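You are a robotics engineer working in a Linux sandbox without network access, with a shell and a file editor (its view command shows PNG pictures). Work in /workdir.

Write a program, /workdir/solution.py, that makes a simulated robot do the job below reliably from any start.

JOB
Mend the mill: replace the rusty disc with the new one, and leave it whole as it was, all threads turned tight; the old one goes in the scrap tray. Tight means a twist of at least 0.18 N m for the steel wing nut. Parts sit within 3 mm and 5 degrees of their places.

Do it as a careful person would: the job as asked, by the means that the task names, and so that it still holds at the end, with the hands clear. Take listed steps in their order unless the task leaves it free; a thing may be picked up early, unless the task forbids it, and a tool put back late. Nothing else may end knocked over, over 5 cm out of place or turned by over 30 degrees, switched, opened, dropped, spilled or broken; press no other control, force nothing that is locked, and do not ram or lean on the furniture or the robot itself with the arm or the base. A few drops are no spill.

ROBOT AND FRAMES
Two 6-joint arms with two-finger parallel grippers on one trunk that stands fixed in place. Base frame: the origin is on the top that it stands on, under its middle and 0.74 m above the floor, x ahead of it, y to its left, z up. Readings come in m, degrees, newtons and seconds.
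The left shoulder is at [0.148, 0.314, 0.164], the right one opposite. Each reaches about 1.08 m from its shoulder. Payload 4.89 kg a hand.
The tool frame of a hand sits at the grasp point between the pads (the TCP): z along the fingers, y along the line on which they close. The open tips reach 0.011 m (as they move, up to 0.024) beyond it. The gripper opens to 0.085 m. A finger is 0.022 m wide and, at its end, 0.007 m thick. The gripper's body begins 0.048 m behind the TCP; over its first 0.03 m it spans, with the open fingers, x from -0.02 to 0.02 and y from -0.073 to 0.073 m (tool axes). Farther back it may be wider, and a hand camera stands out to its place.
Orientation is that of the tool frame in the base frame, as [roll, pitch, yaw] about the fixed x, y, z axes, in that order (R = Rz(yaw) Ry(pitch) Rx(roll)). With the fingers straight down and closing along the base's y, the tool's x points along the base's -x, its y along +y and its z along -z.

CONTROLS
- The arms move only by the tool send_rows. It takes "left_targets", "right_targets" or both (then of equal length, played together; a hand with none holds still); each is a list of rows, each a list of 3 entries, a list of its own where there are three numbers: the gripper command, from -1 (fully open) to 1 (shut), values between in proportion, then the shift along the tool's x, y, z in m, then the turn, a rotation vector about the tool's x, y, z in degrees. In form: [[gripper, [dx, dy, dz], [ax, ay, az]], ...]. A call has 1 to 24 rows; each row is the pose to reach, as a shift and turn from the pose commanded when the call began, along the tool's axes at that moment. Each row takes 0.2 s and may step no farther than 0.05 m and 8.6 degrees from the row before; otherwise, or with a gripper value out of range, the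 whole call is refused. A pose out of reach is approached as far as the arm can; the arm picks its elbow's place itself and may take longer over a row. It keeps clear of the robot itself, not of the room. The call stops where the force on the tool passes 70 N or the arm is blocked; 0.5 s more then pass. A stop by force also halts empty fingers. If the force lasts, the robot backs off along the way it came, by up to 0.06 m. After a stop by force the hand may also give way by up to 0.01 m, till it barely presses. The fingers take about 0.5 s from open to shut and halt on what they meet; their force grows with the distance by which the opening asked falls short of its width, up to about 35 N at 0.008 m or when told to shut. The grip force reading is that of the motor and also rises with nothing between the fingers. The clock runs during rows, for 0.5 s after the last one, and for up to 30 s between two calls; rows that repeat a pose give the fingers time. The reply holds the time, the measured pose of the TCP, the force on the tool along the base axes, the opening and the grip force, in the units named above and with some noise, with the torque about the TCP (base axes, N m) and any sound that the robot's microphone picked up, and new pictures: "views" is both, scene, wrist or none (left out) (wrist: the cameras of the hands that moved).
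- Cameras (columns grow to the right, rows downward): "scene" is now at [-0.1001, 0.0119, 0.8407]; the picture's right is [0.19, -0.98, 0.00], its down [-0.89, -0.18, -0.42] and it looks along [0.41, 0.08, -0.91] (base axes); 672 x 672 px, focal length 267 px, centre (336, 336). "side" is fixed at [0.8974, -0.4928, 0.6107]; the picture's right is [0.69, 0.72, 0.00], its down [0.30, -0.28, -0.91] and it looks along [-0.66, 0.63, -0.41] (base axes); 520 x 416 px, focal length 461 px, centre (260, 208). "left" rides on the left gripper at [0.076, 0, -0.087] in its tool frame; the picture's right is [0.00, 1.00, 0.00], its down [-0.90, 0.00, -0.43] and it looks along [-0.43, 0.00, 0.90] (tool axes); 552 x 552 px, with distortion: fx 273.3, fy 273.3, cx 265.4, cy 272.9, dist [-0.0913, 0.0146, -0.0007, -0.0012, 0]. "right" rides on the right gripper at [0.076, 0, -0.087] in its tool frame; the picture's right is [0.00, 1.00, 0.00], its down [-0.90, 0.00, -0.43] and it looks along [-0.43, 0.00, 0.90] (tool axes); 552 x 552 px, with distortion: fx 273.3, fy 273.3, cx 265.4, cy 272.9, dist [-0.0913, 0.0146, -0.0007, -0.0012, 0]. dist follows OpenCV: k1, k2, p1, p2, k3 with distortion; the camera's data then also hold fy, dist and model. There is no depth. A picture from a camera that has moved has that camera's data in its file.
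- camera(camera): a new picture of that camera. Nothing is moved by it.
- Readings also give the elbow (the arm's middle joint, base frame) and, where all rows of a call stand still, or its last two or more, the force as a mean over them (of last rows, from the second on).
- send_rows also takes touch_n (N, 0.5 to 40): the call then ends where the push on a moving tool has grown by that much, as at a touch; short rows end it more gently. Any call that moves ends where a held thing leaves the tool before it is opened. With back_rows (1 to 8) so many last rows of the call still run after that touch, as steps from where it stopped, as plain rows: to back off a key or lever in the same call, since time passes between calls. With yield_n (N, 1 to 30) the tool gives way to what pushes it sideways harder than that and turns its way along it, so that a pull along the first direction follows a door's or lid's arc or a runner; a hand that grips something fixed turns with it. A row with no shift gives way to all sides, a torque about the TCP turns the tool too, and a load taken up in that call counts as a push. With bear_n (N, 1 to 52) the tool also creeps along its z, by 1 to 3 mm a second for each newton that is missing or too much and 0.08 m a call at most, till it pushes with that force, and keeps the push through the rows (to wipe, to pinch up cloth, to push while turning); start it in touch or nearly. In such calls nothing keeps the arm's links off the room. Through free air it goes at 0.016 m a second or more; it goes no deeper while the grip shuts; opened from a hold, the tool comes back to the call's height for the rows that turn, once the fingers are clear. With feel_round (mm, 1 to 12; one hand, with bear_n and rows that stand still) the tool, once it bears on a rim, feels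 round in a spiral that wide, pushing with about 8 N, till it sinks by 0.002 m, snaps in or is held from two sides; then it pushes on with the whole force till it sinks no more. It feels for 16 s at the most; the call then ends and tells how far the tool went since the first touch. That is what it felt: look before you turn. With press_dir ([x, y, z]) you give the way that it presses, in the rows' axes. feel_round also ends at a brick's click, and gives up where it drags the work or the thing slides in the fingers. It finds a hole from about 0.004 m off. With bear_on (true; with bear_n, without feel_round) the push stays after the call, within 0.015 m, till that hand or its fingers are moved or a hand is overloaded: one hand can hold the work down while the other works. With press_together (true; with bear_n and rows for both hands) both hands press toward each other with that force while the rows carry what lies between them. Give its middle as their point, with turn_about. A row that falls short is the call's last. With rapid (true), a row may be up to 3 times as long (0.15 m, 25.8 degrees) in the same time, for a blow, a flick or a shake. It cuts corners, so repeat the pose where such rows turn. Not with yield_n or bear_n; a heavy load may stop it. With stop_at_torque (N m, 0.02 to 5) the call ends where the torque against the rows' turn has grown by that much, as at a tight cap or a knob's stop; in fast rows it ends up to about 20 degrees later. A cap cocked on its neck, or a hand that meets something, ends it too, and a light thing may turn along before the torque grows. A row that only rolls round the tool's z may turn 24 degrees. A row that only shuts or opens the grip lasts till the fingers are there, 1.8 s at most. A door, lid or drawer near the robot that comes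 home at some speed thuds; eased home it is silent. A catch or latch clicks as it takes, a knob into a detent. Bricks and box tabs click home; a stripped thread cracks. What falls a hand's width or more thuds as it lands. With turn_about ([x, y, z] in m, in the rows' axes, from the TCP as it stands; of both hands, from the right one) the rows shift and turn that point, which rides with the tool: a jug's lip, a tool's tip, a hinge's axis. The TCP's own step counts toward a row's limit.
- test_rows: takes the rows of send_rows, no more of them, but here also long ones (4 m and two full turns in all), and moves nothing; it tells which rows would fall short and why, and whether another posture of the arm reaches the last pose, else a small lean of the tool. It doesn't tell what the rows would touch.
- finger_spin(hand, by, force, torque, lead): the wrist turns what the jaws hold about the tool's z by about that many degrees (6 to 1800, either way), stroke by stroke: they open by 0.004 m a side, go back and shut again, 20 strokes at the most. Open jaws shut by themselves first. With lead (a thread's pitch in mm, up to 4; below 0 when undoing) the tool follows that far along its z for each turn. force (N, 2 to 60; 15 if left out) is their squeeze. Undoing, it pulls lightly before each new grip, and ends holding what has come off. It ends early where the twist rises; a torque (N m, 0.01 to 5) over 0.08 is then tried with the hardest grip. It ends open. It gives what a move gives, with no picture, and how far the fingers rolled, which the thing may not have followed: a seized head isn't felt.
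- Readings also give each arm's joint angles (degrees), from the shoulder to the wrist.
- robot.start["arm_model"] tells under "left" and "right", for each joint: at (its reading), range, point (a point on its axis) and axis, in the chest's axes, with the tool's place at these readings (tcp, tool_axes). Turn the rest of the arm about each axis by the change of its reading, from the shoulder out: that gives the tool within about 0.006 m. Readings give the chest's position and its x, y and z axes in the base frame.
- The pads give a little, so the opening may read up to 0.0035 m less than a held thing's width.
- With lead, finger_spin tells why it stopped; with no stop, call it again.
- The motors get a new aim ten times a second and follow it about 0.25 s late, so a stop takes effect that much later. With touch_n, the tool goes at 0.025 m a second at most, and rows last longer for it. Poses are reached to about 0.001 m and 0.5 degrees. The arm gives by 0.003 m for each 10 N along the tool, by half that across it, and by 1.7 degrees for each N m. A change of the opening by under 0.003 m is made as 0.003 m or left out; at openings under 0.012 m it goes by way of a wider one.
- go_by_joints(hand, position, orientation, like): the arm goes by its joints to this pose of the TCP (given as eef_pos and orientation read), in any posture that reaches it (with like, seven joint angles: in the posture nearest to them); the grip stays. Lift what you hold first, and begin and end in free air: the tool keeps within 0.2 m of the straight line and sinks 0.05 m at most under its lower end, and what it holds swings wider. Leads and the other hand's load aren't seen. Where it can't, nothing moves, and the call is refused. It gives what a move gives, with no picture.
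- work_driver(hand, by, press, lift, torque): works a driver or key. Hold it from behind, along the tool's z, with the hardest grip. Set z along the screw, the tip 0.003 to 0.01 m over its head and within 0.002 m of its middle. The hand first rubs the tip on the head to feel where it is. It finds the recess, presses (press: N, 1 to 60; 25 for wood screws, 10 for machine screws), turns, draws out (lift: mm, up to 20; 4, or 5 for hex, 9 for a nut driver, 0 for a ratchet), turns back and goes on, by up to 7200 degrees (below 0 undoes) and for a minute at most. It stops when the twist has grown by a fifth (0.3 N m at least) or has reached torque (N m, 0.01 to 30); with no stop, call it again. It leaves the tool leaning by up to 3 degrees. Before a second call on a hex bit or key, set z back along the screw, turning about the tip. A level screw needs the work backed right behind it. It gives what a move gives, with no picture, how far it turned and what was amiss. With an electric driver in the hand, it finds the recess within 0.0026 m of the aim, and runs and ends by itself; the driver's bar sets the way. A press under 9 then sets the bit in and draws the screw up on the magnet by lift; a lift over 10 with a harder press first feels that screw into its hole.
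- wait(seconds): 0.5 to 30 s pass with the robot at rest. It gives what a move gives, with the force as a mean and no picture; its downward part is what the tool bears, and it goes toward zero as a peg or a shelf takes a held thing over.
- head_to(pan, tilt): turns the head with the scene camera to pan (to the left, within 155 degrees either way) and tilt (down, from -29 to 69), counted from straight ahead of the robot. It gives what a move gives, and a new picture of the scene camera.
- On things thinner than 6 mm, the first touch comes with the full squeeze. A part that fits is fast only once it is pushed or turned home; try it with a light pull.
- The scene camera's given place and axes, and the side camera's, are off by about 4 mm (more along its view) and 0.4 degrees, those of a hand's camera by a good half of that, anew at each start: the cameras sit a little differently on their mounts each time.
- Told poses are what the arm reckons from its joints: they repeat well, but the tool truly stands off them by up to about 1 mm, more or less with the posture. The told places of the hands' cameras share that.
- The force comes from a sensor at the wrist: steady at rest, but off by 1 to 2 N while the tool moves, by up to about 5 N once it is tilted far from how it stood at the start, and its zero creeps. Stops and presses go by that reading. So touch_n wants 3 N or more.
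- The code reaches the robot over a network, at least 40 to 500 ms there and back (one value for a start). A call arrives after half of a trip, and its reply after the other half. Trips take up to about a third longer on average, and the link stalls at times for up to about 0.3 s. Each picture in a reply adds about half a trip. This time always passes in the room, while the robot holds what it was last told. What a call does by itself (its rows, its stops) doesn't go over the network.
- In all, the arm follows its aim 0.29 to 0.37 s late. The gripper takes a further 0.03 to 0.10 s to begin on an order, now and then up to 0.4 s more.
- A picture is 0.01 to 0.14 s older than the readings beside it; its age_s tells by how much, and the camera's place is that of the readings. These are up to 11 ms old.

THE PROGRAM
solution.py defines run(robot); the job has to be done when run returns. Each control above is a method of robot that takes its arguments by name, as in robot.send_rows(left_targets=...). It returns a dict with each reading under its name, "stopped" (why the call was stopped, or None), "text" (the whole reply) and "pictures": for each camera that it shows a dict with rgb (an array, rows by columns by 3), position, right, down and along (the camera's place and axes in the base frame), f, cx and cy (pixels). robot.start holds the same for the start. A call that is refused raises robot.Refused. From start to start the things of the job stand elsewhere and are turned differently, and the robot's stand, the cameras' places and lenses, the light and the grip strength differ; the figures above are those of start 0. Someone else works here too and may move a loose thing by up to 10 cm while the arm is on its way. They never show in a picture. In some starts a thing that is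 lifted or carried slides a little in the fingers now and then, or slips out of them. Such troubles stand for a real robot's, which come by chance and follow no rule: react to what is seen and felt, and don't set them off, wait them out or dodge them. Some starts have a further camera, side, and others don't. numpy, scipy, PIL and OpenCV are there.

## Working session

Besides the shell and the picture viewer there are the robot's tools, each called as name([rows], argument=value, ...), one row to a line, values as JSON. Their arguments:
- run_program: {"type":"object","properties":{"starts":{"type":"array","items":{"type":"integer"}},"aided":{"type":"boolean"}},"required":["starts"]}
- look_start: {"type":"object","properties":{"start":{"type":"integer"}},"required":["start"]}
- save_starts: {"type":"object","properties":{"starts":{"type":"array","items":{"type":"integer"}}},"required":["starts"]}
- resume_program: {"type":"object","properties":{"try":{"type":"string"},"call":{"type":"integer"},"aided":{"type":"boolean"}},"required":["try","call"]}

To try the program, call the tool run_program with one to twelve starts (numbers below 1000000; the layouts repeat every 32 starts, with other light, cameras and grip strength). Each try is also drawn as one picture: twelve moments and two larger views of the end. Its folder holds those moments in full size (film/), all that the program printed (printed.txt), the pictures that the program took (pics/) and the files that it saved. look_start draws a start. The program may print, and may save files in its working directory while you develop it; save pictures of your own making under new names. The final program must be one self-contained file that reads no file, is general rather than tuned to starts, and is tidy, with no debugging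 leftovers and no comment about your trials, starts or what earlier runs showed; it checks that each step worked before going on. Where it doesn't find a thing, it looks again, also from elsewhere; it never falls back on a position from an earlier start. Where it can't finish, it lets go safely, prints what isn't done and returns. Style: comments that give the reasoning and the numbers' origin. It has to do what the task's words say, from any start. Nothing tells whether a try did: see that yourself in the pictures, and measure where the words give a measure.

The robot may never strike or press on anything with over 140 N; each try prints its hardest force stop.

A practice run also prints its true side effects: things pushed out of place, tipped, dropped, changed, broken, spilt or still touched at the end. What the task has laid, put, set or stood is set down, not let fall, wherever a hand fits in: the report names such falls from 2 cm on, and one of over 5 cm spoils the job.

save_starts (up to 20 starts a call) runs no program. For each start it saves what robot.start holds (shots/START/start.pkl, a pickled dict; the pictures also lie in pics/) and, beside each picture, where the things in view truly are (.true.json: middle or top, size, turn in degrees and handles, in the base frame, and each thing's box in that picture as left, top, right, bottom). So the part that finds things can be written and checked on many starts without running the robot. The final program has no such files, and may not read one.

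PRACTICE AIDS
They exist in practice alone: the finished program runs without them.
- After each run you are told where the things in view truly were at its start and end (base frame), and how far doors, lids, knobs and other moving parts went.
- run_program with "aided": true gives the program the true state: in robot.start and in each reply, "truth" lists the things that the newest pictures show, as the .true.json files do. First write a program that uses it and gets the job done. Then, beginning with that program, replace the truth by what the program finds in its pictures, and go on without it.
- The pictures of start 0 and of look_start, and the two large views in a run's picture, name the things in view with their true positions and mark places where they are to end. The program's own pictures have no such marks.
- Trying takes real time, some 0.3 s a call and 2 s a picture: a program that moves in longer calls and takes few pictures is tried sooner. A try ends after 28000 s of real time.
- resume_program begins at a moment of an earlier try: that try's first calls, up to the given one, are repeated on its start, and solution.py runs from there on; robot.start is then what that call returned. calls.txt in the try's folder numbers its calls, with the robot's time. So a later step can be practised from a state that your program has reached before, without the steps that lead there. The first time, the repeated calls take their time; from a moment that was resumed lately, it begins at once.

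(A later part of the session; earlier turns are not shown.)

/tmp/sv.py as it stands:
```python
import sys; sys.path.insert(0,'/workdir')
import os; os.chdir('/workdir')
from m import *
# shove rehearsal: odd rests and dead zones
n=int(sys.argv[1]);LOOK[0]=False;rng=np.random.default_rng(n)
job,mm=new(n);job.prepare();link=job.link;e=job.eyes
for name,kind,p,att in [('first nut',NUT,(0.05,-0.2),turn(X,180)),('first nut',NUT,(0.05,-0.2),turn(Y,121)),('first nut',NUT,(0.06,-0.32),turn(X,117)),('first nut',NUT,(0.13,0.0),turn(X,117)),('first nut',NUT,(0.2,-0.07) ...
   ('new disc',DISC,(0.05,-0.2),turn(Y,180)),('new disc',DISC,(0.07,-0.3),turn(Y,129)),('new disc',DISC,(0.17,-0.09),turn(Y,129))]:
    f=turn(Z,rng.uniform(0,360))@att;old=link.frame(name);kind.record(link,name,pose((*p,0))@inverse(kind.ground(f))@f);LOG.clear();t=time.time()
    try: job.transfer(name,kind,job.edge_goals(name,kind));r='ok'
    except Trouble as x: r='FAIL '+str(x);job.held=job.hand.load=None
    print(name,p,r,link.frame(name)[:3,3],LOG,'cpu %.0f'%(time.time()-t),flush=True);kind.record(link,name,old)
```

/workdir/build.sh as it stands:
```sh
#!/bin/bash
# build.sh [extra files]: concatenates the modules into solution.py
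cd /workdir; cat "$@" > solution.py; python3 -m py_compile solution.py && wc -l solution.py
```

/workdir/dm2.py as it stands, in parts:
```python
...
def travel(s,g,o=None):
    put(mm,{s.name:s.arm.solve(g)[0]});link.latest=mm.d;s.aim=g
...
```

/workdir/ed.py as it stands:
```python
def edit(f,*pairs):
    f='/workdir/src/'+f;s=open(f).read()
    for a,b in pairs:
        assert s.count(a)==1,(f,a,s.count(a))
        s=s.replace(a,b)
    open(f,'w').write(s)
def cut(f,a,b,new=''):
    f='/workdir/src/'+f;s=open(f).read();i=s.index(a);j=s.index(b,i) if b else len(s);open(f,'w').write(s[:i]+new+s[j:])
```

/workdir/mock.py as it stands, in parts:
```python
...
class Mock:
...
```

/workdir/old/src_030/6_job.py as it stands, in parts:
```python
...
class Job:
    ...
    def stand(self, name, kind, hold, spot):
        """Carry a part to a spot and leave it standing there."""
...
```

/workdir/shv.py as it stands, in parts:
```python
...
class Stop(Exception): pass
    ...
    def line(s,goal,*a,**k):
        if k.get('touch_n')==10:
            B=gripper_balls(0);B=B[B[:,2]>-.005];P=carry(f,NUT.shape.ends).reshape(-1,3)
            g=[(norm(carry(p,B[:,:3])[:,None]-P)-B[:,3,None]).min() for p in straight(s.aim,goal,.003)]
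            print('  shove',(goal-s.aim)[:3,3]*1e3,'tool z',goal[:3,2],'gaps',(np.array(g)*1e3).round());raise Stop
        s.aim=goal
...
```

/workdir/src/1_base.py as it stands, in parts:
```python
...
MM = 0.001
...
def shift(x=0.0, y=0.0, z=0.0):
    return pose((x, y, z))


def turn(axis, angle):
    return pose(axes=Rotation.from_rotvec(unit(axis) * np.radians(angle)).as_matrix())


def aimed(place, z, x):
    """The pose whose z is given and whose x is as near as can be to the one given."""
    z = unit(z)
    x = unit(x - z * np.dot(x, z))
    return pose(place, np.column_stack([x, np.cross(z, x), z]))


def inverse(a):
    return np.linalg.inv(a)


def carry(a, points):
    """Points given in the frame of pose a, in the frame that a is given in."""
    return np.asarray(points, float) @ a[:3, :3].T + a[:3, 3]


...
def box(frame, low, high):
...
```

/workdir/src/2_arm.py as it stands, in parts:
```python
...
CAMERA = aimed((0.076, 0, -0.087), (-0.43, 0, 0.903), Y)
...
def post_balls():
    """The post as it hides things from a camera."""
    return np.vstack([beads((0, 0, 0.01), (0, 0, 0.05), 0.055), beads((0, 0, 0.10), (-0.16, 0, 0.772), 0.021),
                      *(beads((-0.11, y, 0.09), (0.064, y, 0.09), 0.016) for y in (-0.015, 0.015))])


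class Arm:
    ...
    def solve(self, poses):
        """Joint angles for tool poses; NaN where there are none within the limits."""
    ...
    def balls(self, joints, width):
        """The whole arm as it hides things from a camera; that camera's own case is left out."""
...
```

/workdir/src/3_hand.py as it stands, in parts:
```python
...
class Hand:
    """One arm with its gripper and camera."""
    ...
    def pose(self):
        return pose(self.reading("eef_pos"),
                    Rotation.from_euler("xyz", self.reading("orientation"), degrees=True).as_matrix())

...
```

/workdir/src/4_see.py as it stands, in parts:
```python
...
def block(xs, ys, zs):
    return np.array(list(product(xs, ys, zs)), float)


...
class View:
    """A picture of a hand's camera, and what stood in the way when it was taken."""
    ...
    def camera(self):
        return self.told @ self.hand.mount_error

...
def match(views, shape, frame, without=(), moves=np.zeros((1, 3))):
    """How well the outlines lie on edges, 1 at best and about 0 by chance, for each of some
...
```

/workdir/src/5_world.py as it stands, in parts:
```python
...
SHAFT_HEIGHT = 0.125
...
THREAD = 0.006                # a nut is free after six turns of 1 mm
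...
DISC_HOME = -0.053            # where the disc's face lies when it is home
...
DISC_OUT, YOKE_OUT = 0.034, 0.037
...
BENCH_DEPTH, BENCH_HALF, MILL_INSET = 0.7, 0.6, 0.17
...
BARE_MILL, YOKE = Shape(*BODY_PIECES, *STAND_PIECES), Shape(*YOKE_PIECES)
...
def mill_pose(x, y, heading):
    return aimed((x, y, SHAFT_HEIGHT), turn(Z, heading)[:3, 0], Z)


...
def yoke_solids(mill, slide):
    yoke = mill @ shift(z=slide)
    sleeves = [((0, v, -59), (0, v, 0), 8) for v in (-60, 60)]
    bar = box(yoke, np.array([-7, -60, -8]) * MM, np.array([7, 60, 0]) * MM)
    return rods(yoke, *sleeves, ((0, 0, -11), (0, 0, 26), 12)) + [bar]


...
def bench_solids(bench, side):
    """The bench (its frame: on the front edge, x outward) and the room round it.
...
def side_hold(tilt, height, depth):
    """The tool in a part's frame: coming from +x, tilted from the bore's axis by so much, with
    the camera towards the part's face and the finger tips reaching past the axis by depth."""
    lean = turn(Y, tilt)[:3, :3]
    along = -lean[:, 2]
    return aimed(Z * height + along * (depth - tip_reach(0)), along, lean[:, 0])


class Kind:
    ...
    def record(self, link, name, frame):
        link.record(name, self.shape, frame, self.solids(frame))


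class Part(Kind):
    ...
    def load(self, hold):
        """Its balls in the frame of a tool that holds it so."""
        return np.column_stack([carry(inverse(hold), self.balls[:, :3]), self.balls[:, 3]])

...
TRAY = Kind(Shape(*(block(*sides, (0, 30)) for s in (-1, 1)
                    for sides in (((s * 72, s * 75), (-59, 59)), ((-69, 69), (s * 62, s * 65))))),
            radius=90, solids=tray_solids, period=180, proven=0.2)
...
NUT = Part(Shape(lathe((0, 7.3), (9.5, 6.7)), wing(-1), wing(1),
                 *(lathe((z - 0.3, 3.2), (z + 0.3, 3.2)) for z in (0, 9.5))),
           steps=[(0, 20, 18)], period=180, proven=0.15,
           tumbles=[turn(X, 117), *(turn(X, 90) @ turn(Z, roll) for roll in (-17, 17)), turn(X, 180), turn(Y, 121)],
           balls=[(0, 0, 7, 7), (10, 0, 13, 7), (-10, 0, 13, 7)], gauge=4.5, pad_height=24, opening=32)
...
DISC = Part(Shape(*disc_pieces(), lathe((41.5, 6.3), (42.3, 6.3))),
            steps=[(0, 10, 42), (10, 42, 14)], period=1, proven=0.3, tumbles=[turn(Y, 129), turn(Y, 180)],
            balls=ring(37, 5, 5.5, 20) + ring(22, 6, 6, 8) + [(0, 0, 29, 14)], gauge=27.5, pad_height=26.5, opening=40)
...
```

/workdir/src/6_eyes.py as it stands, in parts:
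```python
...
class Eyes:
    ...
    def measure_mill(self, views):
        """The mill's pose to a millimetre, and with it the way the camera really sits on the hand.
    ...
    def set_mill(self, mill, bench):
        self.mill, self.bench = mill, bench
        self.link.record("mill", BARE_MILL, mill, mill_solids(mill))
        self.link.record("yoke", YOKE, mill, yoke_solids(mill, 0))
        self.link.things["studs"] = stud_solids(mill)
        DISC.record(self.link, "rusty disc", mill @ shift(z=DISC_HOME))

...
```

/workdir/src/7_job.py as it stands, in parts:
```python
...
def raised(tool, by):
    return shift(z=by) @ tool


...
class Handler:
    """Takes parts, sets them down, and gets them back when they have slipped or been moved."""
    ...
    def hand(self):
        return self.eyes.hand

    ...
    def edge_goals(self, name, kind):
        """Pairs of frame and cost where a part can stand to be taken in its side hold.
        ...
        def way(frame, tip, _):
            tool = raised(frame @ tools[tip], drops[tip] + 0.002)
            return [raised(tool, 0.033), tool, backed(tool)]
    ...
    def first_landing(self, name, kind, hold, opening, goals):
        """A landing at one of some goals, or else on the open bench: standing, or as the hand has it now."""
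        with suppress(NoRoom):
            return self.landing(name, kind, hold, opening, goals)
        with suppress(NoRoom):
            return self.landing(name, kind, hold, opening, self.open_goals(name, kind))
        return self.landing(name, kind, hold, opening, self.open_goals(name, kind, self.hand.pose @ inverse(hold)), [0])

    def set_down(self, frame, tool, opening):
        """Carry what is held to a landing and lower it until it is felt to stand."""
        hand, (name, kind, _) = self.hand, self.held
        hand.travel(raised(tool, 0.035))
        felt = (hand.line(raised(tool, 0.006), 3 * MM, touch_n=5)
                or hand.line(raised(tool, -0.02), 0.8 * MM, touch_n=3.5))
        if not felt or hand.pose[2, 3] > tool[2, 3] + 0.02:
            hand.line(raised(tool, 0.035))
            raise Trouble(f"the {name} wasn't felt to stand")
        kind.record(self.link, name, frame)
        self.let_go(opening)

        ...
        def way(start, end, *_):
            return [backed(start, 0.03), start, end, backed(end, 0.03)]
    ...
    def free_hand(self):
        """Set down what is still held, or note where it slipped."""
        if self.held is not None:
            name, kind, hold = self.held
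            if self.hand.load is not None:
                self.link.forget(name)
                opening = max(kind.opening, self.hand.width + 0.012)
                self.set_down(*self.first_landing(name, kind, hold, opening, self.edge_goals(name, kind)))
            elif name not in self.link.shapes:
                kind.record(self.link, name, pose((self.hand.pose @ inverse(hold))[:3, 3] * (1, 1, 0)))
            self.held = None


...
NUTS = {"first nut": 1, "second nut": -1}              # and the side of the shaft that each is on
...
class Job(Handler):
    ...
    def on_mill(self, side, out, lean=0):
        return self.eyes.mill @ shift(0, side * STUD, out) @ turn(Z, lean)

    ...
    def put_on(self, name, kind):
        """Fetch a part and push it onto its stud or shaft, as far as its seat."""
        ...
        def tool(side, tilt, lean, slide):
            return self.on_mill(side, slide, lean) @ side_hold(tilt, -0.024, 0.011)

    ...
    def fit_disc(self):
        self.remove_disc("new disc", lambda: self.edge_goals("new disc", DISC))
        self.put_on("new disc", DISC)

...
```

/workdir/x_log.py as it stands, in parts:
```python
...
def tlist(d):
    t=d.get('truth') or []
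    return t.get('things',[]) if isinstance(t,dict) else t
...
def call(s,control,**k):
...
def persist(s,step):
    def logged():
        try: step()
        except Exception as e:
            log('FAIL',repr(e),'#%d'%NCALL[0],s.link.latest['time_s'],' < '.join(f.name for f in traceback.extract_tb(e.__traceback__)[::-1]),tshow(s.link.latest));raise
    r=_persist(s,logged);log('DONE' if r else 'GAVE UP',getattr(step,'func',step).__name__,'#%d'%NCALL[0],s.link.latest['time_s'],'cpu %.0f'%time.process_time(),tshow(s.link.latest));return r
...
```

View /workdir/runs/053_start371/film.png

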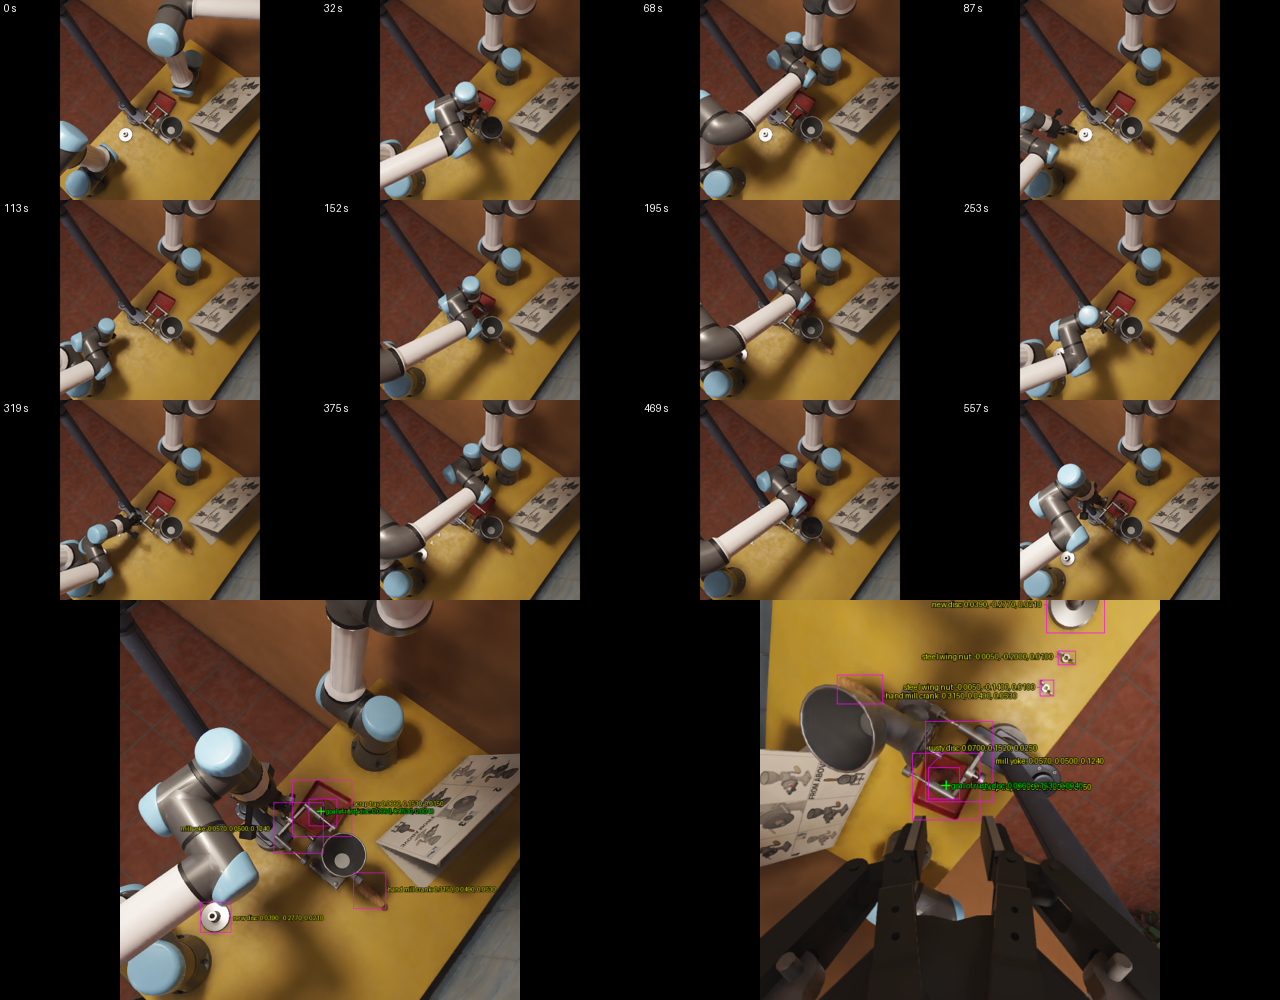

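```bash
cd /workdir && cat > solution.py <<'EOF'
def show(d):
    print(d['text'][:1500]); 
    t=d.get('truth') or []
    t=t.get('things',[]) if isinstance(t,dict) else t
    for x in t:
        if 'disc' in x['name'] or 'yoke' in x['name']: print({k:v for k,v in x.items() if k not in('box',)})
def run(robot):
    show(robot.start)
    show(robot.wait(seconds=1))
    for c in ('right','scene','left'):
        show(robot.camera(camera=c))
EOF
sed -n 225,246p runs/053_start371/calls.txt; cat x_res.py | head -40
```

```text
225 437.2 s test_rows
226 442.7 s send_rows
227 444.4 s send_rows
228 446.8 s send_rows
229 447.9 s send_rows
230 448.8 s send_rows
231 450.1 s send_rows
232 451.3 s send_rows
233 456.3 s test_rows
234 461.8 s send_rows
235 467.5 s send_rows
236 468.8 s send_rows
237 470.5 s send_rows
238 471.5 s send_rows
239 472.6 s send_rows
240 473.2 s test_rows
241 478.1 s test_rows
242 483.7 s send_rows
243 489.0 s send_rows
244 489.9 s send_rows
245 491.3 s send_rows
246 492.2 s send_rows

def run(robot):
    job=Job(robot);e=job.eyes;link=job.link;e.hand=link.hands['right'];e.hand.mount_error=np.array([[0.9999989, 0.0003231, -0.0014609, -0.0016154], [-0.0003323, 0.9999802, -0.0062882, 0.0006538], [0.0014588, 0.0062886, 0.9999792, -0.004089], [0.0, 0.0, 0.0, 1.0]]);e.hand.opening=round(e.hand.width,3)
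    e.set_mill(np.array([[0.0, -0.0058047, -0.9999832, 0.0756067], [0.0, 0.9999832, -0.0058047, -0.0010511], [1.0, 0.0, 0.0, 0.125], [0.0, 0.0, 0.0, 1.0]]),np.array([[-0.9999832, 0.0058047, 0.0, -0.0943904], [-0.0058047, -0.9999832, 0.0, -0.0020379], [0.0, 0.0, 1.0, 0.0], [0.0, 0.0, 0.0, 1.0]]))
    link.things['room']=bench_solids(e.bench,np.sign(e.hand.arm.shoulder@e.bench[:3,1]));link.over_bench=box(e.bench,(-BENCH_DEPTH,-BENCH_HALF,-1),(0,BENCH_HALF,2))
    link.things['clutter']=[box(pose((0.368,0.323,0))@turn(Z,-102.0),(-.24,-.13,0),(.24,.13,.28))]
    sv,fi=Eyes.survey,Eyes.find;Eyes.survey=lambda s:0;Eyes.find=lambda *a:0;job.prepare();Eyes.survey,Eyes.find=sv,fi
    for n in ['rusty disc',*NUTS]: link.forget(n)
    for n,f in {'mill':np.array([[0.0, -0.0058047, -0.9999832, 0.0756067], [0.0, 0.9999832, -0.0058047, -0.0010511], [1.0, 0.0, 0.0, 0.125], [0.0, 0.0, 0.0, 1.0]]),'yoke':np.array([[0.0, -0.0058047, -0.9999832, 0.0756067], [0.0, 0.9999832, -0.0058047, -0.0010511], [1.0, 0.0, 0.0, 0.125], [0.0, 0.0, 0.0, 1.0]]),'tray':np.array([[0.2306661, -0.973033, 0.0, 0.1269967], [0.973033, 0.2306661, 0.0, 0.2527252], [0.0, 0.0, 1.0, 0.0], [0.0, 0.0, 0.0, 1.0]]),'rusty disc':np.array([[0.9999648, -0.0083886, 0.0, 0.1360573], [0.0083886, 0.9999648, 0.0, 0.2531489], [0.0, 0.0, 1.0, 0.004], [0.0, 0.0, 0.0, 1.0]]),'new disc':np.array([[0.0019853, -0.0054546, -0.9999832, 0.1286056], [-0.3420144, 0.9396768, -0.0058047, -0.0006955], [0.9396926, 0.3420201, -0.0, 0.1250175], [0.0, 0.0, 0.0, 1.0]]),'first nut':np.array([[0.0, -0.0058047, -0.9999832, 0.0752585], [0.0, 0.9999832, -0.0058047, 0.0589479], [1.0, 0.0, 0.0, 0.125], [0.0, 0.0, 0.0, 1.0]]),'second nut':np.array([[1.0, 0.0, 0.0, 0.0211915], [0.0, 1.0, 0.0, -0.1264132], [0.0, 0.0, 1.0, 0.0], [0.0, 0.0, 0.0, 1.0]])}.items():
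        if n=='yoke': job.slide=(inverse(e.mill)@f)[2,3];link.record('yoke',YOKE,f,yoke_solids(e.mill,job.slide))
        elif n!='mill': (NUT if 'nut' in n else DISC if 'disc' in n else TRAY).record(link,n,f)
    steps=job.steps()[9:]
    while steps and job.persist(steps[0][1]): del steps[0]
    job.stand_clear();print(len(steps),'steps left')
```

resume_program(try="053_start371", call=235, aided=true)

```text
start 371: the program ran to its end; ended at 469 s after 4 calls; force stops 0; side effects: nix plate is still touched; picture: runs/054_start371/film.png
truly, at the start (base frame, m): new disc middle [0.024, -0.115, 0.021], turned 107.0 degrees; mill yoke middle [0.092, 0.05, 0.124], turned 180.0 degrees; steel wing nut middle [0.066, -0.01, 0.125], turned 177.0 degrees; steel wing nut middle [0.066, 0.11, 0.125], turned 177.0 degrees; rusty disc middle [0.108, 0.05, 0.124], turned 0.0 degrees; nix scrap top [0.066, 0.153, 0.004], turned -81.0 degrees; leaflet middle [0.372, 0.379, 0.133], turned -97.0 degrees
truly, at the end (base frame, m): new disc middle [0.08, 0.02, 0.205], turned -70.0 degrees; mill yoke middle [0.057, 0.05, 0.124], turned 180.0 degrees; steel wing nut middle [-0.005, -0.2, 0.01], turned 180.0 degrees; rusty disc middle [0.07, 0.152, 0.025], turned 120.0 degrees; nix scrap top [0.066, 0.153, 0.004], turned -81.0 degrees; scrap tray middle [0.066, 0.153, 0.015], turned -81.0 degrees; hand mill crank middle [0.315, 0.049, 0.053], turned to 0.0 degrees (shut 0.0, open 360.0)
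truly, parts that move: hand mill crank turns from 0 (shut) to 360 (open) degrees: 0 at the start, 0 to 0 on the way, 0 at the end
op_z': [0.004, 0.046]}
time_s: 469.1
left_eef_pos: [0.0657, 0.0254, 1.0282]
left_orientation: [-90.1, -0.2, -144.9]
left_wrist_force: [1.5, -3.3, 0.6]
left_mean force: [1.46, -3.71, 0.51]
left_ft_torque: [-0.08, 0.04, 0.12]
left_width: 0.0851
left_grasp_force: 0.0
left_joint angles: [89.9, 0.1, 0.0, 29.9, 119.9, 125.0, 90.2]
left_elbow: [0.053, 0.419, 0.5891]
right_eef_pos: [0.0712, 0.0262, 0.217]
right_orientation: [155.5, -16.5, 3.5]
right_wrist_force: [1.5, -1.1, -2.5]
right_mean force: [1.4, -1.21, -2.43]
right_ft_torque: [0.19, 0.3, -0.01]
right_width: 0.0275
right_grasp_force: 26.9
right_joint angles: [81.8, 8.5, 0.0, 99.1, 85.5, 109.7, -94.2]
right_elbow: [0.062, -0.3569, 0.5839]
chest position: [0.0001, -0.0001, 0.1639]
chest axes: [[1.0, 0.0, 0.0], [0.0, 1.0, 0.0], [0.0, 0.0, 1.0]]
{'name': 'new disc', 'centre': [0.08, 0.02, 0.205], 'size': [0.084, 0.084, 0.042], 'yaw': -70.0, 'tilt': 98, 'foot_top_z': [0.149, 0.26]}
{'name': 'mill yoke', 'centre': [0.057, 0.05, 0.124], 'size': [0.025, 0.137, 0.085], 'yaw': 180.0, 'tilt': 93, 'foot_top_z': [0.109, 0.138]}
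{'name': 'rusty disc', 'centre': [0.07, 0.152, 0.025], 'size': [0.084, 0.084, 0.042], 'yaw': 120.0, 'tilt': 0, 'foot_top_z': [0.004, 0.046]}
taken
{'name': 'new disc', 'centre': [0.08, 0.02, 0.205], 'size': [0.084, 0.084, 0.042], 'yaw': -70.0, 'tilt': 98, 'foot_top_z': [0.149, 0.26]}
{'name': 'mill yoke', 'centre': [0.057, 0.05, 0.124], 'size': [0.025, 0.137, 0.085], 'yaw': 180.0, 'tilt': 93, 'foot_top_z': [0.109, 0.138]}
{'name': 'rusty disc', 'centre': [0.07, 0.152, 0.025], 'size': [0.084, 0.084, 0.042], 'yaw': 120.0, 'tilt': 0, 'foot_top_z': [0.004, 0.046]}
taken
{'name': 'new disc', 'centre': [0.08, 0.02, 0.205], 'size': [0.084, 0.084, 0.042], 'yaw': -70.0, 'tilt': 98, 'foot_top_z': [0.149, 0.26]}
{'name': 'mill yoke', 'centre': [0.057, 0.05, 0.124], 'size': [0.025, 0.137, 0.085], 'yaw': 180.0, 'tilt': 93, 'foot_top_z': [0.109, 0.138]}
{'name': 'rusty disc', 'centre': [0.07, 0.152, 0.025], 'size': [0.084, 0.084, 0.042], 'yaw': 120.0, 'tilt': 0, 'foot_top_z': [0.004, 0.046]}
taken
{'name': 'new disc', 'centre': [0.08, 0.02, 0.205], 'size': [0.084, 0.084, 0.042], 'yaw': -70.0, 'tilt': 98, 'foot_top_z': [0.149, 0.26]}
{'name': 'mill yoke', 'centre': [0.057, 0.05, 0.124], 'size': [0.025, 0.137, 0.085], 'yaw': 180.0, 'tilt': 93, 'foot_top_z': [0.109, 0.138]}
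{'name': 'rusty disc', 'centre': [0.07, 0.152, 0.025], 'size': [0.084, 0.084, 0.042], 'yaw': 120.0, 'tilt': 0, 'foot_top_z': [0.004, 0.046]}
```

```bash
cd /workdir && cp solution.py x_show.py && cp old/final_053.py solution.py; ls runs/054_start371/pics; head -c 1800 runs/054_start371/printed.txt; python3 -c "
import cv2,glob,numpy as np
a=[cv2.imread(f) for f in sorted(glob.glob('runs/054_start371/pics/*right.png'))[-1:]+['runs/053_start371/film/10_469s.png']]
a=[cv2.resize(x,(int(x.shape[1]*700/x.shape[0]),700)) for x in a]
cv2.imwrite('/tmp/s.png',np.hstack(a))"
```

```text
276_right.json
276_right.png
277_scene.json
277_scene.png
278_left.json
278_left.png
time_s: 467.5
left_eef_pos: [0.0657, 0.0254, 1.0281]
left_orientation: [-90.1, -0.2, -144.9]
left_wrist_force: [1.2, -3.6, 0.6]
left_ft_torque: [-0.09, 0.04, 0.19]
left_width: 0.0851
left_grasp_force: 0.1
left_joint angles: [89.9, 0.1, 0.0, 29.9, 119.9, 125.0, 90.2]
left_elbow: [0.053, 0.419, 0.5891]
right_eef_pos: [0.0713, 0.0265, 0.2169]
right_orientation: [155.5, -16.5, 3.5]
right_wrist_force: [1.4, -1.3, -2.4]
right_ft_torque: [0.21, 0.29, 0.0]
right_width: 0.0275
right_grasp_force: 26.1
right_joint angles: [81.8, 8.5, 0.0, 99.1, 85.5, 109.7, -94.3]
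right_elbow: [0.062, -0.3569, 0.5839]
right joints allow a turn about the tool's z of: [130.0, -80.0]
chest position: [0.0001, -0.0001, 0.1639]
chest axes: [[1.0, 0.0, 0.0], [0.0, 1.0, 0.0], [0.0, 0.0, 1.0]]
{'name': 'new disc', 'centre': [0.08, 0.02, 0.205], 'size': [0.084, 0.084, 0.042], 'yaw': -70.0, 'tilt': 98, 'foot_top_z': [0.149, 0.26]}
{'name': 'mill yoke', 'centre': [0.057, 0.05, 0.124], 'size': [0.025, 0.137, 0.085], 'yaw': 180.0, 'tilt': 93, 'foot_top_z': [0.109, 0.138]}
{'name': 'rusty disc', 'centre': [0.07, 0.152, 0.025], 'size': [0.084, 0.084, 0.042], 'yaw': 120.0, 'tilt': 0, 'foot_top_z': [0.004, 0.046]}
time_s: 469.1
left_eef_pos: [0.0657, 0.0254, 1.0282]
left_orientation: [-90.1, -0.2, -144.9]
left_wrist_force: [1.5, -3.3, 0.6]
left_mean force: [1.46, -3.71, 0.51]
left_ft_torque: [-0.08, 0.04, 0.12]
left_width: 0.0851
left_grasp_force: 0.0
left_joint angles: [89.9, 0.1, 0.0, 29.9, 119.9, 125.0, 90.2]
left_elbow: [0.053, 0.419, 0.5891]
right_eef_pos: [0.0712, 0.0262, 0.217]
right_orientation: [155.5, -16.5, 3.5]
right_wrist_force: [1.5, -1.1, -2.5]
right_mean force: [1.4, -1.21, -2.43]
right_ft_torque: [0.19, 0.3, -0.01]
right_width: 0.0275
right_grasp_force: 26.9
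right_joint angles: [81.8, 8.5, 0.0, 99.
```

View /tmp/s.png

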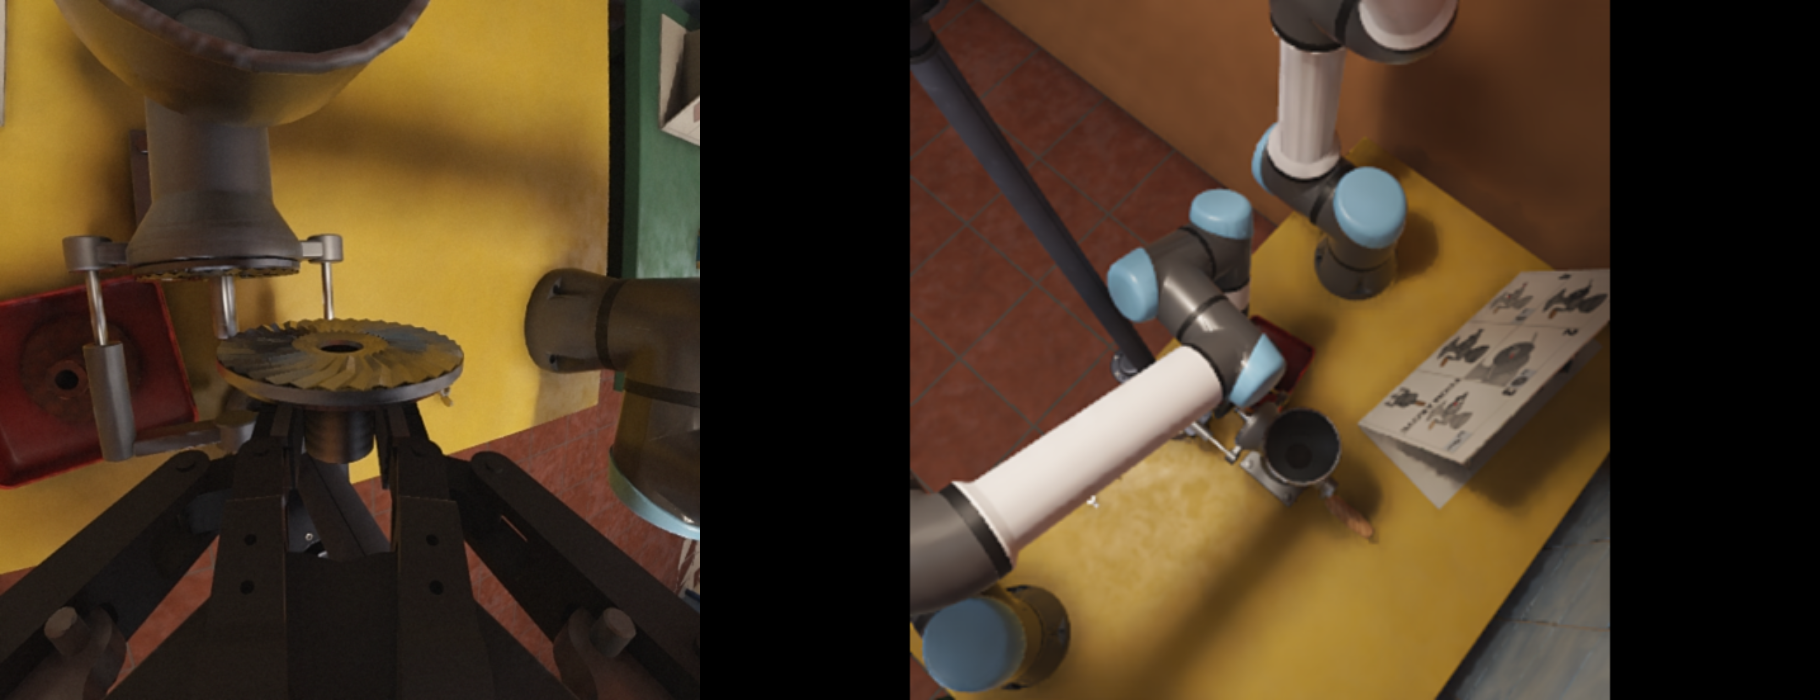

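```bash
cd /workdir && cat sv3.py; cat h.py | head -50; timeout 100 python3 m.py 19; ls runs/053_start371/pics | grep png | tr '\n' ' '; cat runs/053_start371/pics/219_right.json; sed -n 80,120p x_log.py
```

```text
from sv import *
for r in sys.argv[1:]:
    job,L=views_of(r);q,f=job.eyes.spot_mill();print(r,q,f[:3,3]*1e3,f[:2,2])
# offline: rebuild the program's state at a recorded picture, on a kinematic mock
import sys,time,glob,types,numpy as np,mock,sh2,vis
from PIL import Image,ImageDraw
np.set_printoptions(precision=2,suppress=True,linewidth=200)
exec(''.join(open(f).read() for f in sorted(glob.glob('/workdir/src/*.py'))),globals())
def put(m,joints,width=None):
    for h,q in joints.items():
        T=m.T[h]=m.arm[h].tools(q)[0];m.d[h+'_eef_pos']=T[:3,3].tolist();m.d[h+'_orientation']=Rotation.from_matrix(T[:3,:3]).as_euler('xyz',degrees=True).tolist()
        m.d[h+'_joint angles']=np.insert(q,2,0).tolist()
def view_of(job,s):
    H=job.link.hands;robot=np.vstack([post_balls(),*(h.arm.balls(s['joints'][n],s['width'] if n==s['hand'] else .085) for n,h in H.items())])
    v=View(H[s['hand']],s['pic'],robot,job.link.shapes);v.rgb=s['pic']['rgb'];return v
def rebuild(run,k,L=None):
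    L=L or sh2.load(run);s=L[k];m=mock.Mock(3,globals());put(m,s['joints']);m.d[s['hand']+'_width']=s['width'];m.start=m.d
    job=Job(m);e=job.eyes;link=job.link;e.hand=link.hands[L[2]['hand']];e.hand.opening=s['width'];t=s if k>6 or len(L)<8 else L[7]
    e.hand.mount_error=next(x['mount'] for x in L[max(k,7):]+[s] if x['hand']==e.hand.name)
    e.set_mill(t['mill'],t['bench']);e.views=[view_of(job,x) for x in L[:7]]
    link.things['room']=bench_solids(e.bench,np.sign(e.hand.arm.shoulder@e.bench[:3,1]));link.over_bench=box(e.bench,(-BENCH_DEPTH,-BENCH_HALF,-1),(0,BENCH_HALF,2));e.map_bench()
    if 'rusty disc' not in s['frames']: link.forget('rusty disc')
    for n,f in s['frames'].items():
        if n=='yoke': job.slide=(inverse(e.mill)@f)[2,3];link.record('yoke',YOKE,f,yoke_solids(e.mill,job.slide))
        elif n!='mill': (NUT if 'nut' in n else DISC if 'disc' in n else TRAY).record(link,n,f)
    return job,L
def why(hand,q,**k):
    b=gripper_balls(hand.width);r={n:hand.arm.room(q,b,[],s)[0] for n,s in hand.link.things.items()}
    r.update(post=hand.arm.room(q,b,post_solids(),[])[0],other=hand.arm.room(q,b,hand.other.solids,[])[0],own=hand.arm.room(q,b,[],[])[0])
    return {n:int(v*1e3) for n,v in sorted(r.items(),key=lambda x:x[1])[:4]}
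def overlay(view,items,box=None,z=2):
    I=Image.fromarray(view.rgb);box=box or (0,0,552,552)
    I=I.crop(box).resize((int((box[2]-box[0])*z),int((box[3]-box[1])*z)),Image.BICUBIC);d=ImageDraw.Draw(I)
    for shape,frame,wo in items:
        p,a,_=view.outline(shape,frame,wo)
        for u,v in (view.project(carry(frame,p))-box[:2])*z: d.ellipse([u-1,v-1,u+1,v+1],fill=(0,255,255))
    return I
def around(view,p,r):
    u,v=view.project(np.array(p)).astype(int);return (u-r,v-r,u+r,v+r)
def map_picture(e,z=3):
    cells=e.cells();out=[]
    for view in e.views:
        shown=view.shows(cells.reshape(-1,3),margin=.008).reshape(cells.shape[:2]);rgb=sample(view.rgb,view.project(cells))*shown[...,None];out.append(rgb)
    c=e.link.things['clutter'][0](cells+.1*Z);out.append(np.dstack([(c<-.024)*255,(c<0)*128,0*c]).astype(np.uint8))
    return [Image.fromarray(o.astype(np.uint8)).resize((240*z//2,140*z//2)) for o in out]
19 0.05 t 608 cpu 65 handle:75,20,17|15 handle:79,-40,7|2 handle:74,24,9|3 set:(-0.00 -0.29),0|13 set:(-0.00 -0.14),0|11 turn:0|7 set:(-0.00 -0.20),0|13 turn:-10|5 slide:-1,85,-15|7 set:(0.07 0.15),20|13 slide:-1,85,-15|7 turn:-20|4 tighten:0,85,6|10 turn:15|7 tighten:25,85,6|10
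000_left.png 000_right.png 000_scene.png 000_side.png 003_left.png 006_right.png 015_right.png 021_right.png 027_right.png 032_right.png 036_right.png 041_right.png 046_right.png 053_right.png 059_right.png 067_right.png 092_right.png 097_right.png 102_right.png 144_right.png 149_right.png 153_right.png 195_right.png 209_right.png 214_right.png 219_right.png 241_right.png 246_right.png 251_right.png 255_right.png 259_right.png 340_right.png {"position": [0.0686, 0.1533, 0.2709], "right": [-0.4984, -0.867, -0.0014], "down": [-0.8535, 0.4905, 0.1759], "along": [-0.1518, 0.0887, -0.9844], "f": 273.3, "cx": 265.4, "cy": 272.9, "fy": 273.3, "dist": [-0.0913, 0.0146, -0.0007, -0.0012, 0], "model": "radial", "age_s": 0.035}            log('FAIL',repr(e),'#%d'%NCALL[0],s.link.latest['time_s'],' < '.join(f.name for f in traceback.extract_tb(e.__traceback__)[::-1]),tshow(s.link.latest));raise
    r=_persist(s,logged);log('DONE' if r else 'GAVE UP',getattr(step,'func',step).__name__,'#%d'%NCALL[0],s.link.latest['time_s'],'cpu %.0f'%time.process_time(),tshow(s.link.latest));return r
Job.persist=persist

_force=Hand.force
def force(s,goal):
    r=_force(s,goal);f=sys._getframe(1)
    if f.f_code.co_name=='press_wing':
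        l=f.f_locals;F=(r-l['rest'])@l['nut'][:3,:3];e=carry(inverse(l['nut'])@s.pose,l['edge']);PW.append('%.0f@%.0f/%.0fN'%(100*np.cross(e,F)[2],np.degrees(np.arctan2(-e[1],e[0])),norm(F)))
    return r
Hand.force=force;PW=[]
_pw=Job.press_wing
def press_wing(s,*a):
    PW.clear();r=_pw(s,*a);log('    press',r,' '.join(PW));return r
Job.press_wing=press_wing
_pick=Handler.pick_up
def pick_up(s,name,kind,frame,hold,*a):
    log('   pick',name,short(frame),'tilt %.0f'%np.degrees(np.arccos(np.clip(-(frame@hold)[2,2],-1,1))),'to axis %.0f'%np.degrees(np.arccos(np.clip(-hold[2,2],-1,1))),short(a));return _pick(s,name,kind,frame,hold,*a)
Handler.pick_up=pick_up
```

```bash
cd /workdir && cat > /tmp/e.py <<'EOF'
from ed import *
edit('7_job.py',
('''    def set_down(self, frame, tool, opening):
        """Carry what is held to a landing and lower it until it is felt to stand."""
        hand, (name, kind, _) = self.hand, self.held
        hand.travel(raised(tool, 0.035))
''','''    def set_down(self, frame, tool, opening, slack=0.02):
        """Carry what is held to a landing and lower it until it is felt to stand.

        A touch that comes early by more than the slack is taken for something in the way.
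        """
        hand, (name, kind, _), above = self.hand, self.held, raised(tool, slack + 0.015)
        hand.travel(above)
'''),
('''        if not felt or hand.pose[2, 3] > tool[2, 3] + 0.02:
            hand.line(raised(tool, 0.035))
''','''        if not felt or hand.pose[2, 3] > tool[2, 3] + slack:
            hand.line(above)
'''),
('''                self.set_down(*self.first_landing(name, kind, hold, opening, self.edge_goals(name, kind)))
''','''                landing = self.first_landing(name, kind, hold, opening, self.edge_goals(name, kind))
                # A disc that has turned and slid in the fingers may hang 40 mm lower than it should.
                self.set_down(*landing, slack=min(0.02 + 4 * self.link.doubt, 0.045))
'''))
EOF
PYTHONPATH=. python3 /tmp/e.py; cat > r371.py <<'EOF'
from h import *
import json,cv2
m=mock.Mock(19,globals());job=Job(m);e=job.eyes;hand=e.hand=job.link.hands['right']
def view(run,n,width=.085):
    p=json.load(open(f'runs/{run}/pics/{n}_right.json'));p['rgb']=cv2.imread(f'runs/{run}/pics/{n}_right.png')[...,::-1].copy()
    T=pose(p['position'],np.column_stack([p[k] for k in('right','down','along')]))@inverse(CAMERA);q=hand.arm.solve([T])[0]
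    v=View(hand,p,np.vstack([post_balls(),hand.arm.balls(q,width)]),job.link.shapes);v.rgb=p['rgb'];v.tool=T;return v
mill=mill_pose(.076,.05,180);e.set_mill(mill,aimed(carry(mill,(-SHAFT_HEIGHT,0,MILL_INSET)),Z,mill[:3,2]))
mill=e.measure_mill([view('053_start371',n) for n in('021','027','032','036')])
print(mill.round(7).tolist(),hand.mount_error.round(7).tolist(),sep='\n')
job.link.shapes.clear()
v=view('054_start371','276',.0275);hold=side_hold(74,.0265,.009);res=[]
for a in range(-60,61,3):
    f=v.tool@inverse(hold)@shift(z=.0265)@turn(Y,a)@shift(z=-.0265)
    mv=block(np.arange(-12,13)*MM,[0],np.arange(-8,13)*MM)@v.tool[:3,:3].T
    s=match([v],DISC.shape,f,moves=mv);res.append((round(s.max(),2),a,(mv[s.argmax()]@v.tool[:3,:3]*1e3).round()))
print(sorted(res,key=lambda r:-r[0])[:5])
EOF
python3 r371.py
```

```text
[[0.0, 0.005481, -0.999985, 0.0766534], [0.0, 0.999985, 0.005481, 0.0501527], [1.0, 0.0, 0.0, 0.125], [0.0, 0.0, 0.0, 1.0]]
[[0.999991, 0.0035436, -0.0023204, -0.0006557], [-0.0035442, 0.9999937, -0.0002783, 0.0011448], [0.0023194, 0.0002865, 0.9999973, -0.0046076], [0.0, 0.0, 0.0, 1.0]]
[(np.float64(0.64), -6, array([-5.,  0.,  9.])), (np.float64(0.43), 0, array([ 4., -0., -7.])), (np.float64(0.42), 9, array([-5., -0., -0.])), (np.float64(0.39), -3, array([-1., -0., -5.])), (np.float64(0.36), 3, array([-12.,  -0.,   7.]))]
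```

```bash
cd /workdir && cat > x_r371.py <<'EOF'

def run(robot):
    job=Job(robot);e=job.eyes;link=job.link;hand=e.hand=link.hands['right'];hand.opening=0
    hand.mount_error=np.array([[0.999991, 0.0035436, -0.0023204, -0.0006557], [-0.0035442, 0.9999937, -0.0002783, 0.0011448], [0.0023194, 0.0002865, 0.9999973, -0.0046076], [0.0, 0.0, 0.0, 1.0]])
    mill=np.array([[0.0, 0.005481, -0.999985, 0.0766534], [0.0, 0.999985, 0.005481, 0.0501527], [1.0, 0.0, 0.0, 0.125], [0.0, 0.0, 0.0, 1.0]])
    e.set_mill(mill,aimed(carry(mill,(-SHAFT_HEIGHT,0,MILL_INSET)),Z,mill[:3,2]))
    link.things['room']=bench_solids(e.bench,np.sign(e.hand.arm.shoulder@e.bench[:3,1]));link.over_bench=box(e.bench,(-BENCH_DEPTH,-BENCH_HALF,-1),(0,BENCH_HALF,2))
    link.things['clutter']=[box(pose((0.372,0.379,0))@turn(Z,-97.0),(-.24,-.13,0),(.24,.13,.28))]
    name='new disc'
    for n,side in NUTS.items(): job.holds[n]=side_hold(75,.024,.017);job.seats[n]=job.on_mill(side,THREAD,20)
    hold=job.holds[name]=side_hold(74,.0265,.009);job.seats[name]=job.on_mill(0,DISC_HOME,24)
    job.slide=YOKE_OUT;link.record('yoke',YOKE,job.on_mill(0,YOKE_OUT),yoke_solids(mill,YOKE_OUT))
    TRAY.record(link,'tray',pose((.066,.153,0))@turn(Z,-81));DISC.record(link,'rusty disc',pose((.07,.152,.004)))
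    NUT.record(link,'first nut',pose((-.005,-.14,0))@turn(Z,-15));NUT.record(link,'second nut',pose((-.005,-.2,0)))
    job.held,hand.load=(name,DISC,hold),DISC.load(hold)
    def peek(tag):
        d=link.call('camera',camera='right');t=[x for x in tlist(d) if x['name']==name]
        print(tag,link.latest['time_s'],'tcp',hand.pose[:3,3]*1e3,link.latest['right_orientation'],'w',hand.width,'F',link.latest['right_wrist_force'],[(x['tilt'],x['centre'],carry(inverse(hand.pose),x['centre'])*1e3) for x in t],'hold tilt %.0f'%np.degrees(np.arccos((hand.pose@inverse(hold))[2,2])))
    send=Hand.send;on=[1]
    def sent(s,p,**k):
        r=send(s,p,**k)
        if on[0] and hand.load is not None: peek(str((len(p),k,r)))
        return r
    Hand.send=sent
    first=[1];pick=Handler.pick_up;ready=Handler.ready;move=Hand.move
    Handler.pick_up=Handler.ready=Hand.move=lambda *a,**k:None
    def travel(s,*a,t=Hand.travel):
        Handler.pick_up,Handler.ready,Hand.move=pick,ready,move;return t(s,*a)
    Hand.travel=travel
    def step():
        if first[0]: first[0]=0;job.put_on(name,DISC)
        else: job.fit_disc()
    fh=job.free_hand;job.free_hand=lambda:None if first[0] else fh()
    peek('begin');print(job.persist(step))
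EOF
./build.sh src/*.py x_log.py x_r371.py
```

```text
2241 solution.py
```

resume_program(try="053_start371", call=235, aided=true)

```text
start 371: the program ran to its end; ended at 605 s after 87 calls; force stops 0; side effects: none; picture: runs/055_start371/film.png
truly, at the start (base frame, m): new disc middle [0.024, -0.115, 0.021], turned 107.0 degrees; mill yoke middle [0.092, 0.05, 0.124], turned 180.0 degrees; steel wing nut middle [0.066, -0.01, 0.125], turned 177.0 degrees; steel wing nut middle [0.066, 0.11, 0.125], turned 177.0 degrees; rusty disc middle [0.108, 0.05, 0.124], turned 0.0 degrees; nix scrap top [0.066, 0.153, 0.004], turned -81.0 degrees; leaflet middle [0.372, 0.379, 0.133], turned -97.0 degrees
truly, at the end (base frame, m): new disc middle [0.108, 0.05, 0.124], turned -118.0 degrees; mill yoke middle [0.057, 0.05, 0.124], turned 180.0 degrees; steel wing nut middle [-0.005, -0.2, 0.01], turned 180.0 degrees; steel wing nut middle [-0.005, -0.14, 0.01], turned -15.0 degrees; rusty disc middle [0.07, 0.152, 0.025], turned 120.0 degrees; nix scrap top [0.066, 0.153, 0.004], turned -81.0 degrees; scrap tray middle [0.066, 0.153, 0.015], turned -81.0 degrees; hand mill crank middle [0.315, 0.049, 0.053], turned to 0.0 degrees (shut 0.0, open 360.0); leaflet middle [0.372, 0.379, 0.133], turned -97.0 degrees
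truly, parts that move: hand mill crank turns from 0 (shut) to 360 (open) degrees: 0 at the start, 0 to 0 on the way, 0 at the end
 0.5, 16. ]))] hold tilt 90
(12, {'touch_n': 6}, True) 472.1 tcp [ 64.9  55.3 181.2] [155.2, -14.7, 6.1] w 0.0275 F [1.6, -0.9, -2.5] [(99, [0.074, 0.05, 0.169], array([ 5.1, -0.2, 15.3]))] hold tilt 90
(1, {}, False) 473.2 tcp [ 64.8  55.6 181.6] [155.2, -14.7, 6.1] w 0.0275 F [1.5, -0.9, -2.3] [(99, [0.074, 0.05, 0.169], array([ 5.1, -0.1, 15.8]))] hold tilt 90
(2, {}, False) 474.4 tcp [ 64.7  55.9 199.2] [155.2, -14.7, 6.1] w 0.0275 F [1.6, -0.7, -3.1] [(99, [0.074, 0.05, 0.187], array([ 5.2,  0.4, 15.6]))] hold tilt 90
Trouble: the new disc met something on its way in.
(47, {}, False) 491.1 tcp [ -18.8 -285.6   78.5] [-179.5, 73.8, 165.0] w 0.0275 F [0.0, -1.0, -2.7] [(13, [-0.007, -0.29, 0.07], array([ 4.7, -1.1, 14.4]))] hold tilt 0
(1, {}, False) 492.1 tcp [ -19.1 -285.2   77.6] [-179.9, 74.4, 165.1] w 0.0275 F [-0.3, -1.6, -2.9] [(13, [-0.007, -0.289, 0.068], array([ 5.8, -0.5, 14.8]))] hold tilt 0
(14, {'touch_n': 5}, True) 496.0 tcp [ -18.9 -285.8   38.5] [-180.0, 74.4, 165.0] w 0.0275 F [-0.6, -1.3, -2.2] [(11, [-0.007, -0.29, 0.03], array([ 4.8, -1. , 14.4]))] hold tilt 0
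(2, {}, False) 533.7 tcp [ -20.4 -295.    40.6] [179.8, 73.6, -167.8] w 0.0273 F [-1.2, -0.7, -3.3] [(0, [-0.006, -0.292, 0.03], array([ 6. , -0.2, 17.1]))] hold tilt 0
(2, {}, False) 535.1 tcp [ -20.2 -294.9   60.6] [179.4, 73.8, -168.2] w 0.0273 F [-1.4, -0.4, -3.6] [(0, [-0.005, -0.292, 0.05], array([ 5.9, -0.5, 17.8]))] hold tilt 0
Trouble: a part slipped out of the fingers.
(3, {}, False) 572.6 tcp [ -33.9 -275.1   40.6] [-179.6, 74.0, 166.4] w 0.026 F [-0.1, -1.2, -2.8] [(0, [-0.02, -0.279, 0.031], array([ 5.3, -0.4, 16.5]))] hold tilt 0
(2, {}, False) 573.9 tcp [ -33.8 -275.1   60.6] [-179.7, 74.0, 166.4] w 0.026 F [-0.6, -1.5, -2.7] [(0, [-0.019, -0.279, 0.051], array([ 5. , -0.2, 17.4]))] hold tilt 0
(50, {}, False) 591.9 tcp [ 63.9  56.6 199.3] [155.5, -14.5, 6.6] w 0.026 F [1.3, -1.0, -2.2] [(90, [0.073, 0.05, 0.186], array([ 4.7,  0.7, 16.8]))] hold tilt 90
(1, {}, False) 593.0 tcp [ 65.3  56.3 199.7] [155.1, -14.7, 6.2] w 0.026 F [1.5, -0.7, -2.3] [(90, [0.074, 0.05, 0.186], array([ 4.2,  0.1, 16.9]))] hold tilt 90
(12, {'touch_n': 6}, False) 596.2 tcp [ 65.8  55.8 139.1] [155.1, -14.7, 6.2] w 0.026 F [1.7, -0.4, -2.2] [(90, [0.075, 0.049, 0.125], array([ 4.6,  0.4, 17.6]))] hold tilt 90
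(26, {'touch_n': 6}, True) 602.1 tcp [ 98.9  55.8 139.3] [155.2, -14.6, 6.3] w 0.026 F [-0.2, 1.0, -3.4] [(90, [0.108, 0.05, 0.126], array([ 4.8, -0.1, 16.4]))] hold tilt 90
True
```

```bash
cd /workdir && head -5 runs/055_start371/printed.txt | cut -c1-250; sed -i 's/first=\[1\];pick=/first=[0];pick=/; s/^    Handler.pick_up=Handler.ready=Hand.move=lambda.*$//' x_r371.py && ./build.sh src/*.py x_log.py x_r371.py
```

```text
begin 467.3 tcp [ 71.1  26.5 217.1] [155.5, -16.4, 3.4] w 0.0279 F [1.7, -0.9, -2.3] [(99, [0.08, 0.02, 0.205], array([ 4.7,  0.6, 15.7]))] hold tilt 92
(3, {}, False) 470.2 tcp [ 64.8  56.2 199.6] [155.2, -14.7, 6.1] w 0.0279 F [1.5, -0.6, -2.5] [(98, [0.074, 0.05, 0.187], array([ 5. ,  0.5, 16. ]))] hold tilt 90
(12, {'touch_n': 6}, True) 472.1 tcp [ 64.9  55.3 181.2] [155.2, -14.7, 6.1] w 0.0275 F [1.6, -0.9, -2.5] [(99, [0.074, 0.05, 0.169], array([ 5.1, -0.2, 15.3]))] hold tilt 90
(1, {}, False) 473.2 tcp [ 64.8  55.6 181.6] [155.2, -14.7, 6.1] w 0.0275 F [1.5, -0.9, -2.3] [(99, [0.074, 0.05, 0.169], array([ 5.1, -0.1, 15.8]))] hold tilt 90
(2, {}, False) 474.4 tcp [ 64.7  55.9 199.2] [155.2, -14.7, 6.1] w 0.0275 F [1.6, -0.7, -3.1] [(99, [0.074, 0.05, 0.187], array([ 5.2,  0.4, 15.6]))] hold tilt 90
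2241 solution.py
```

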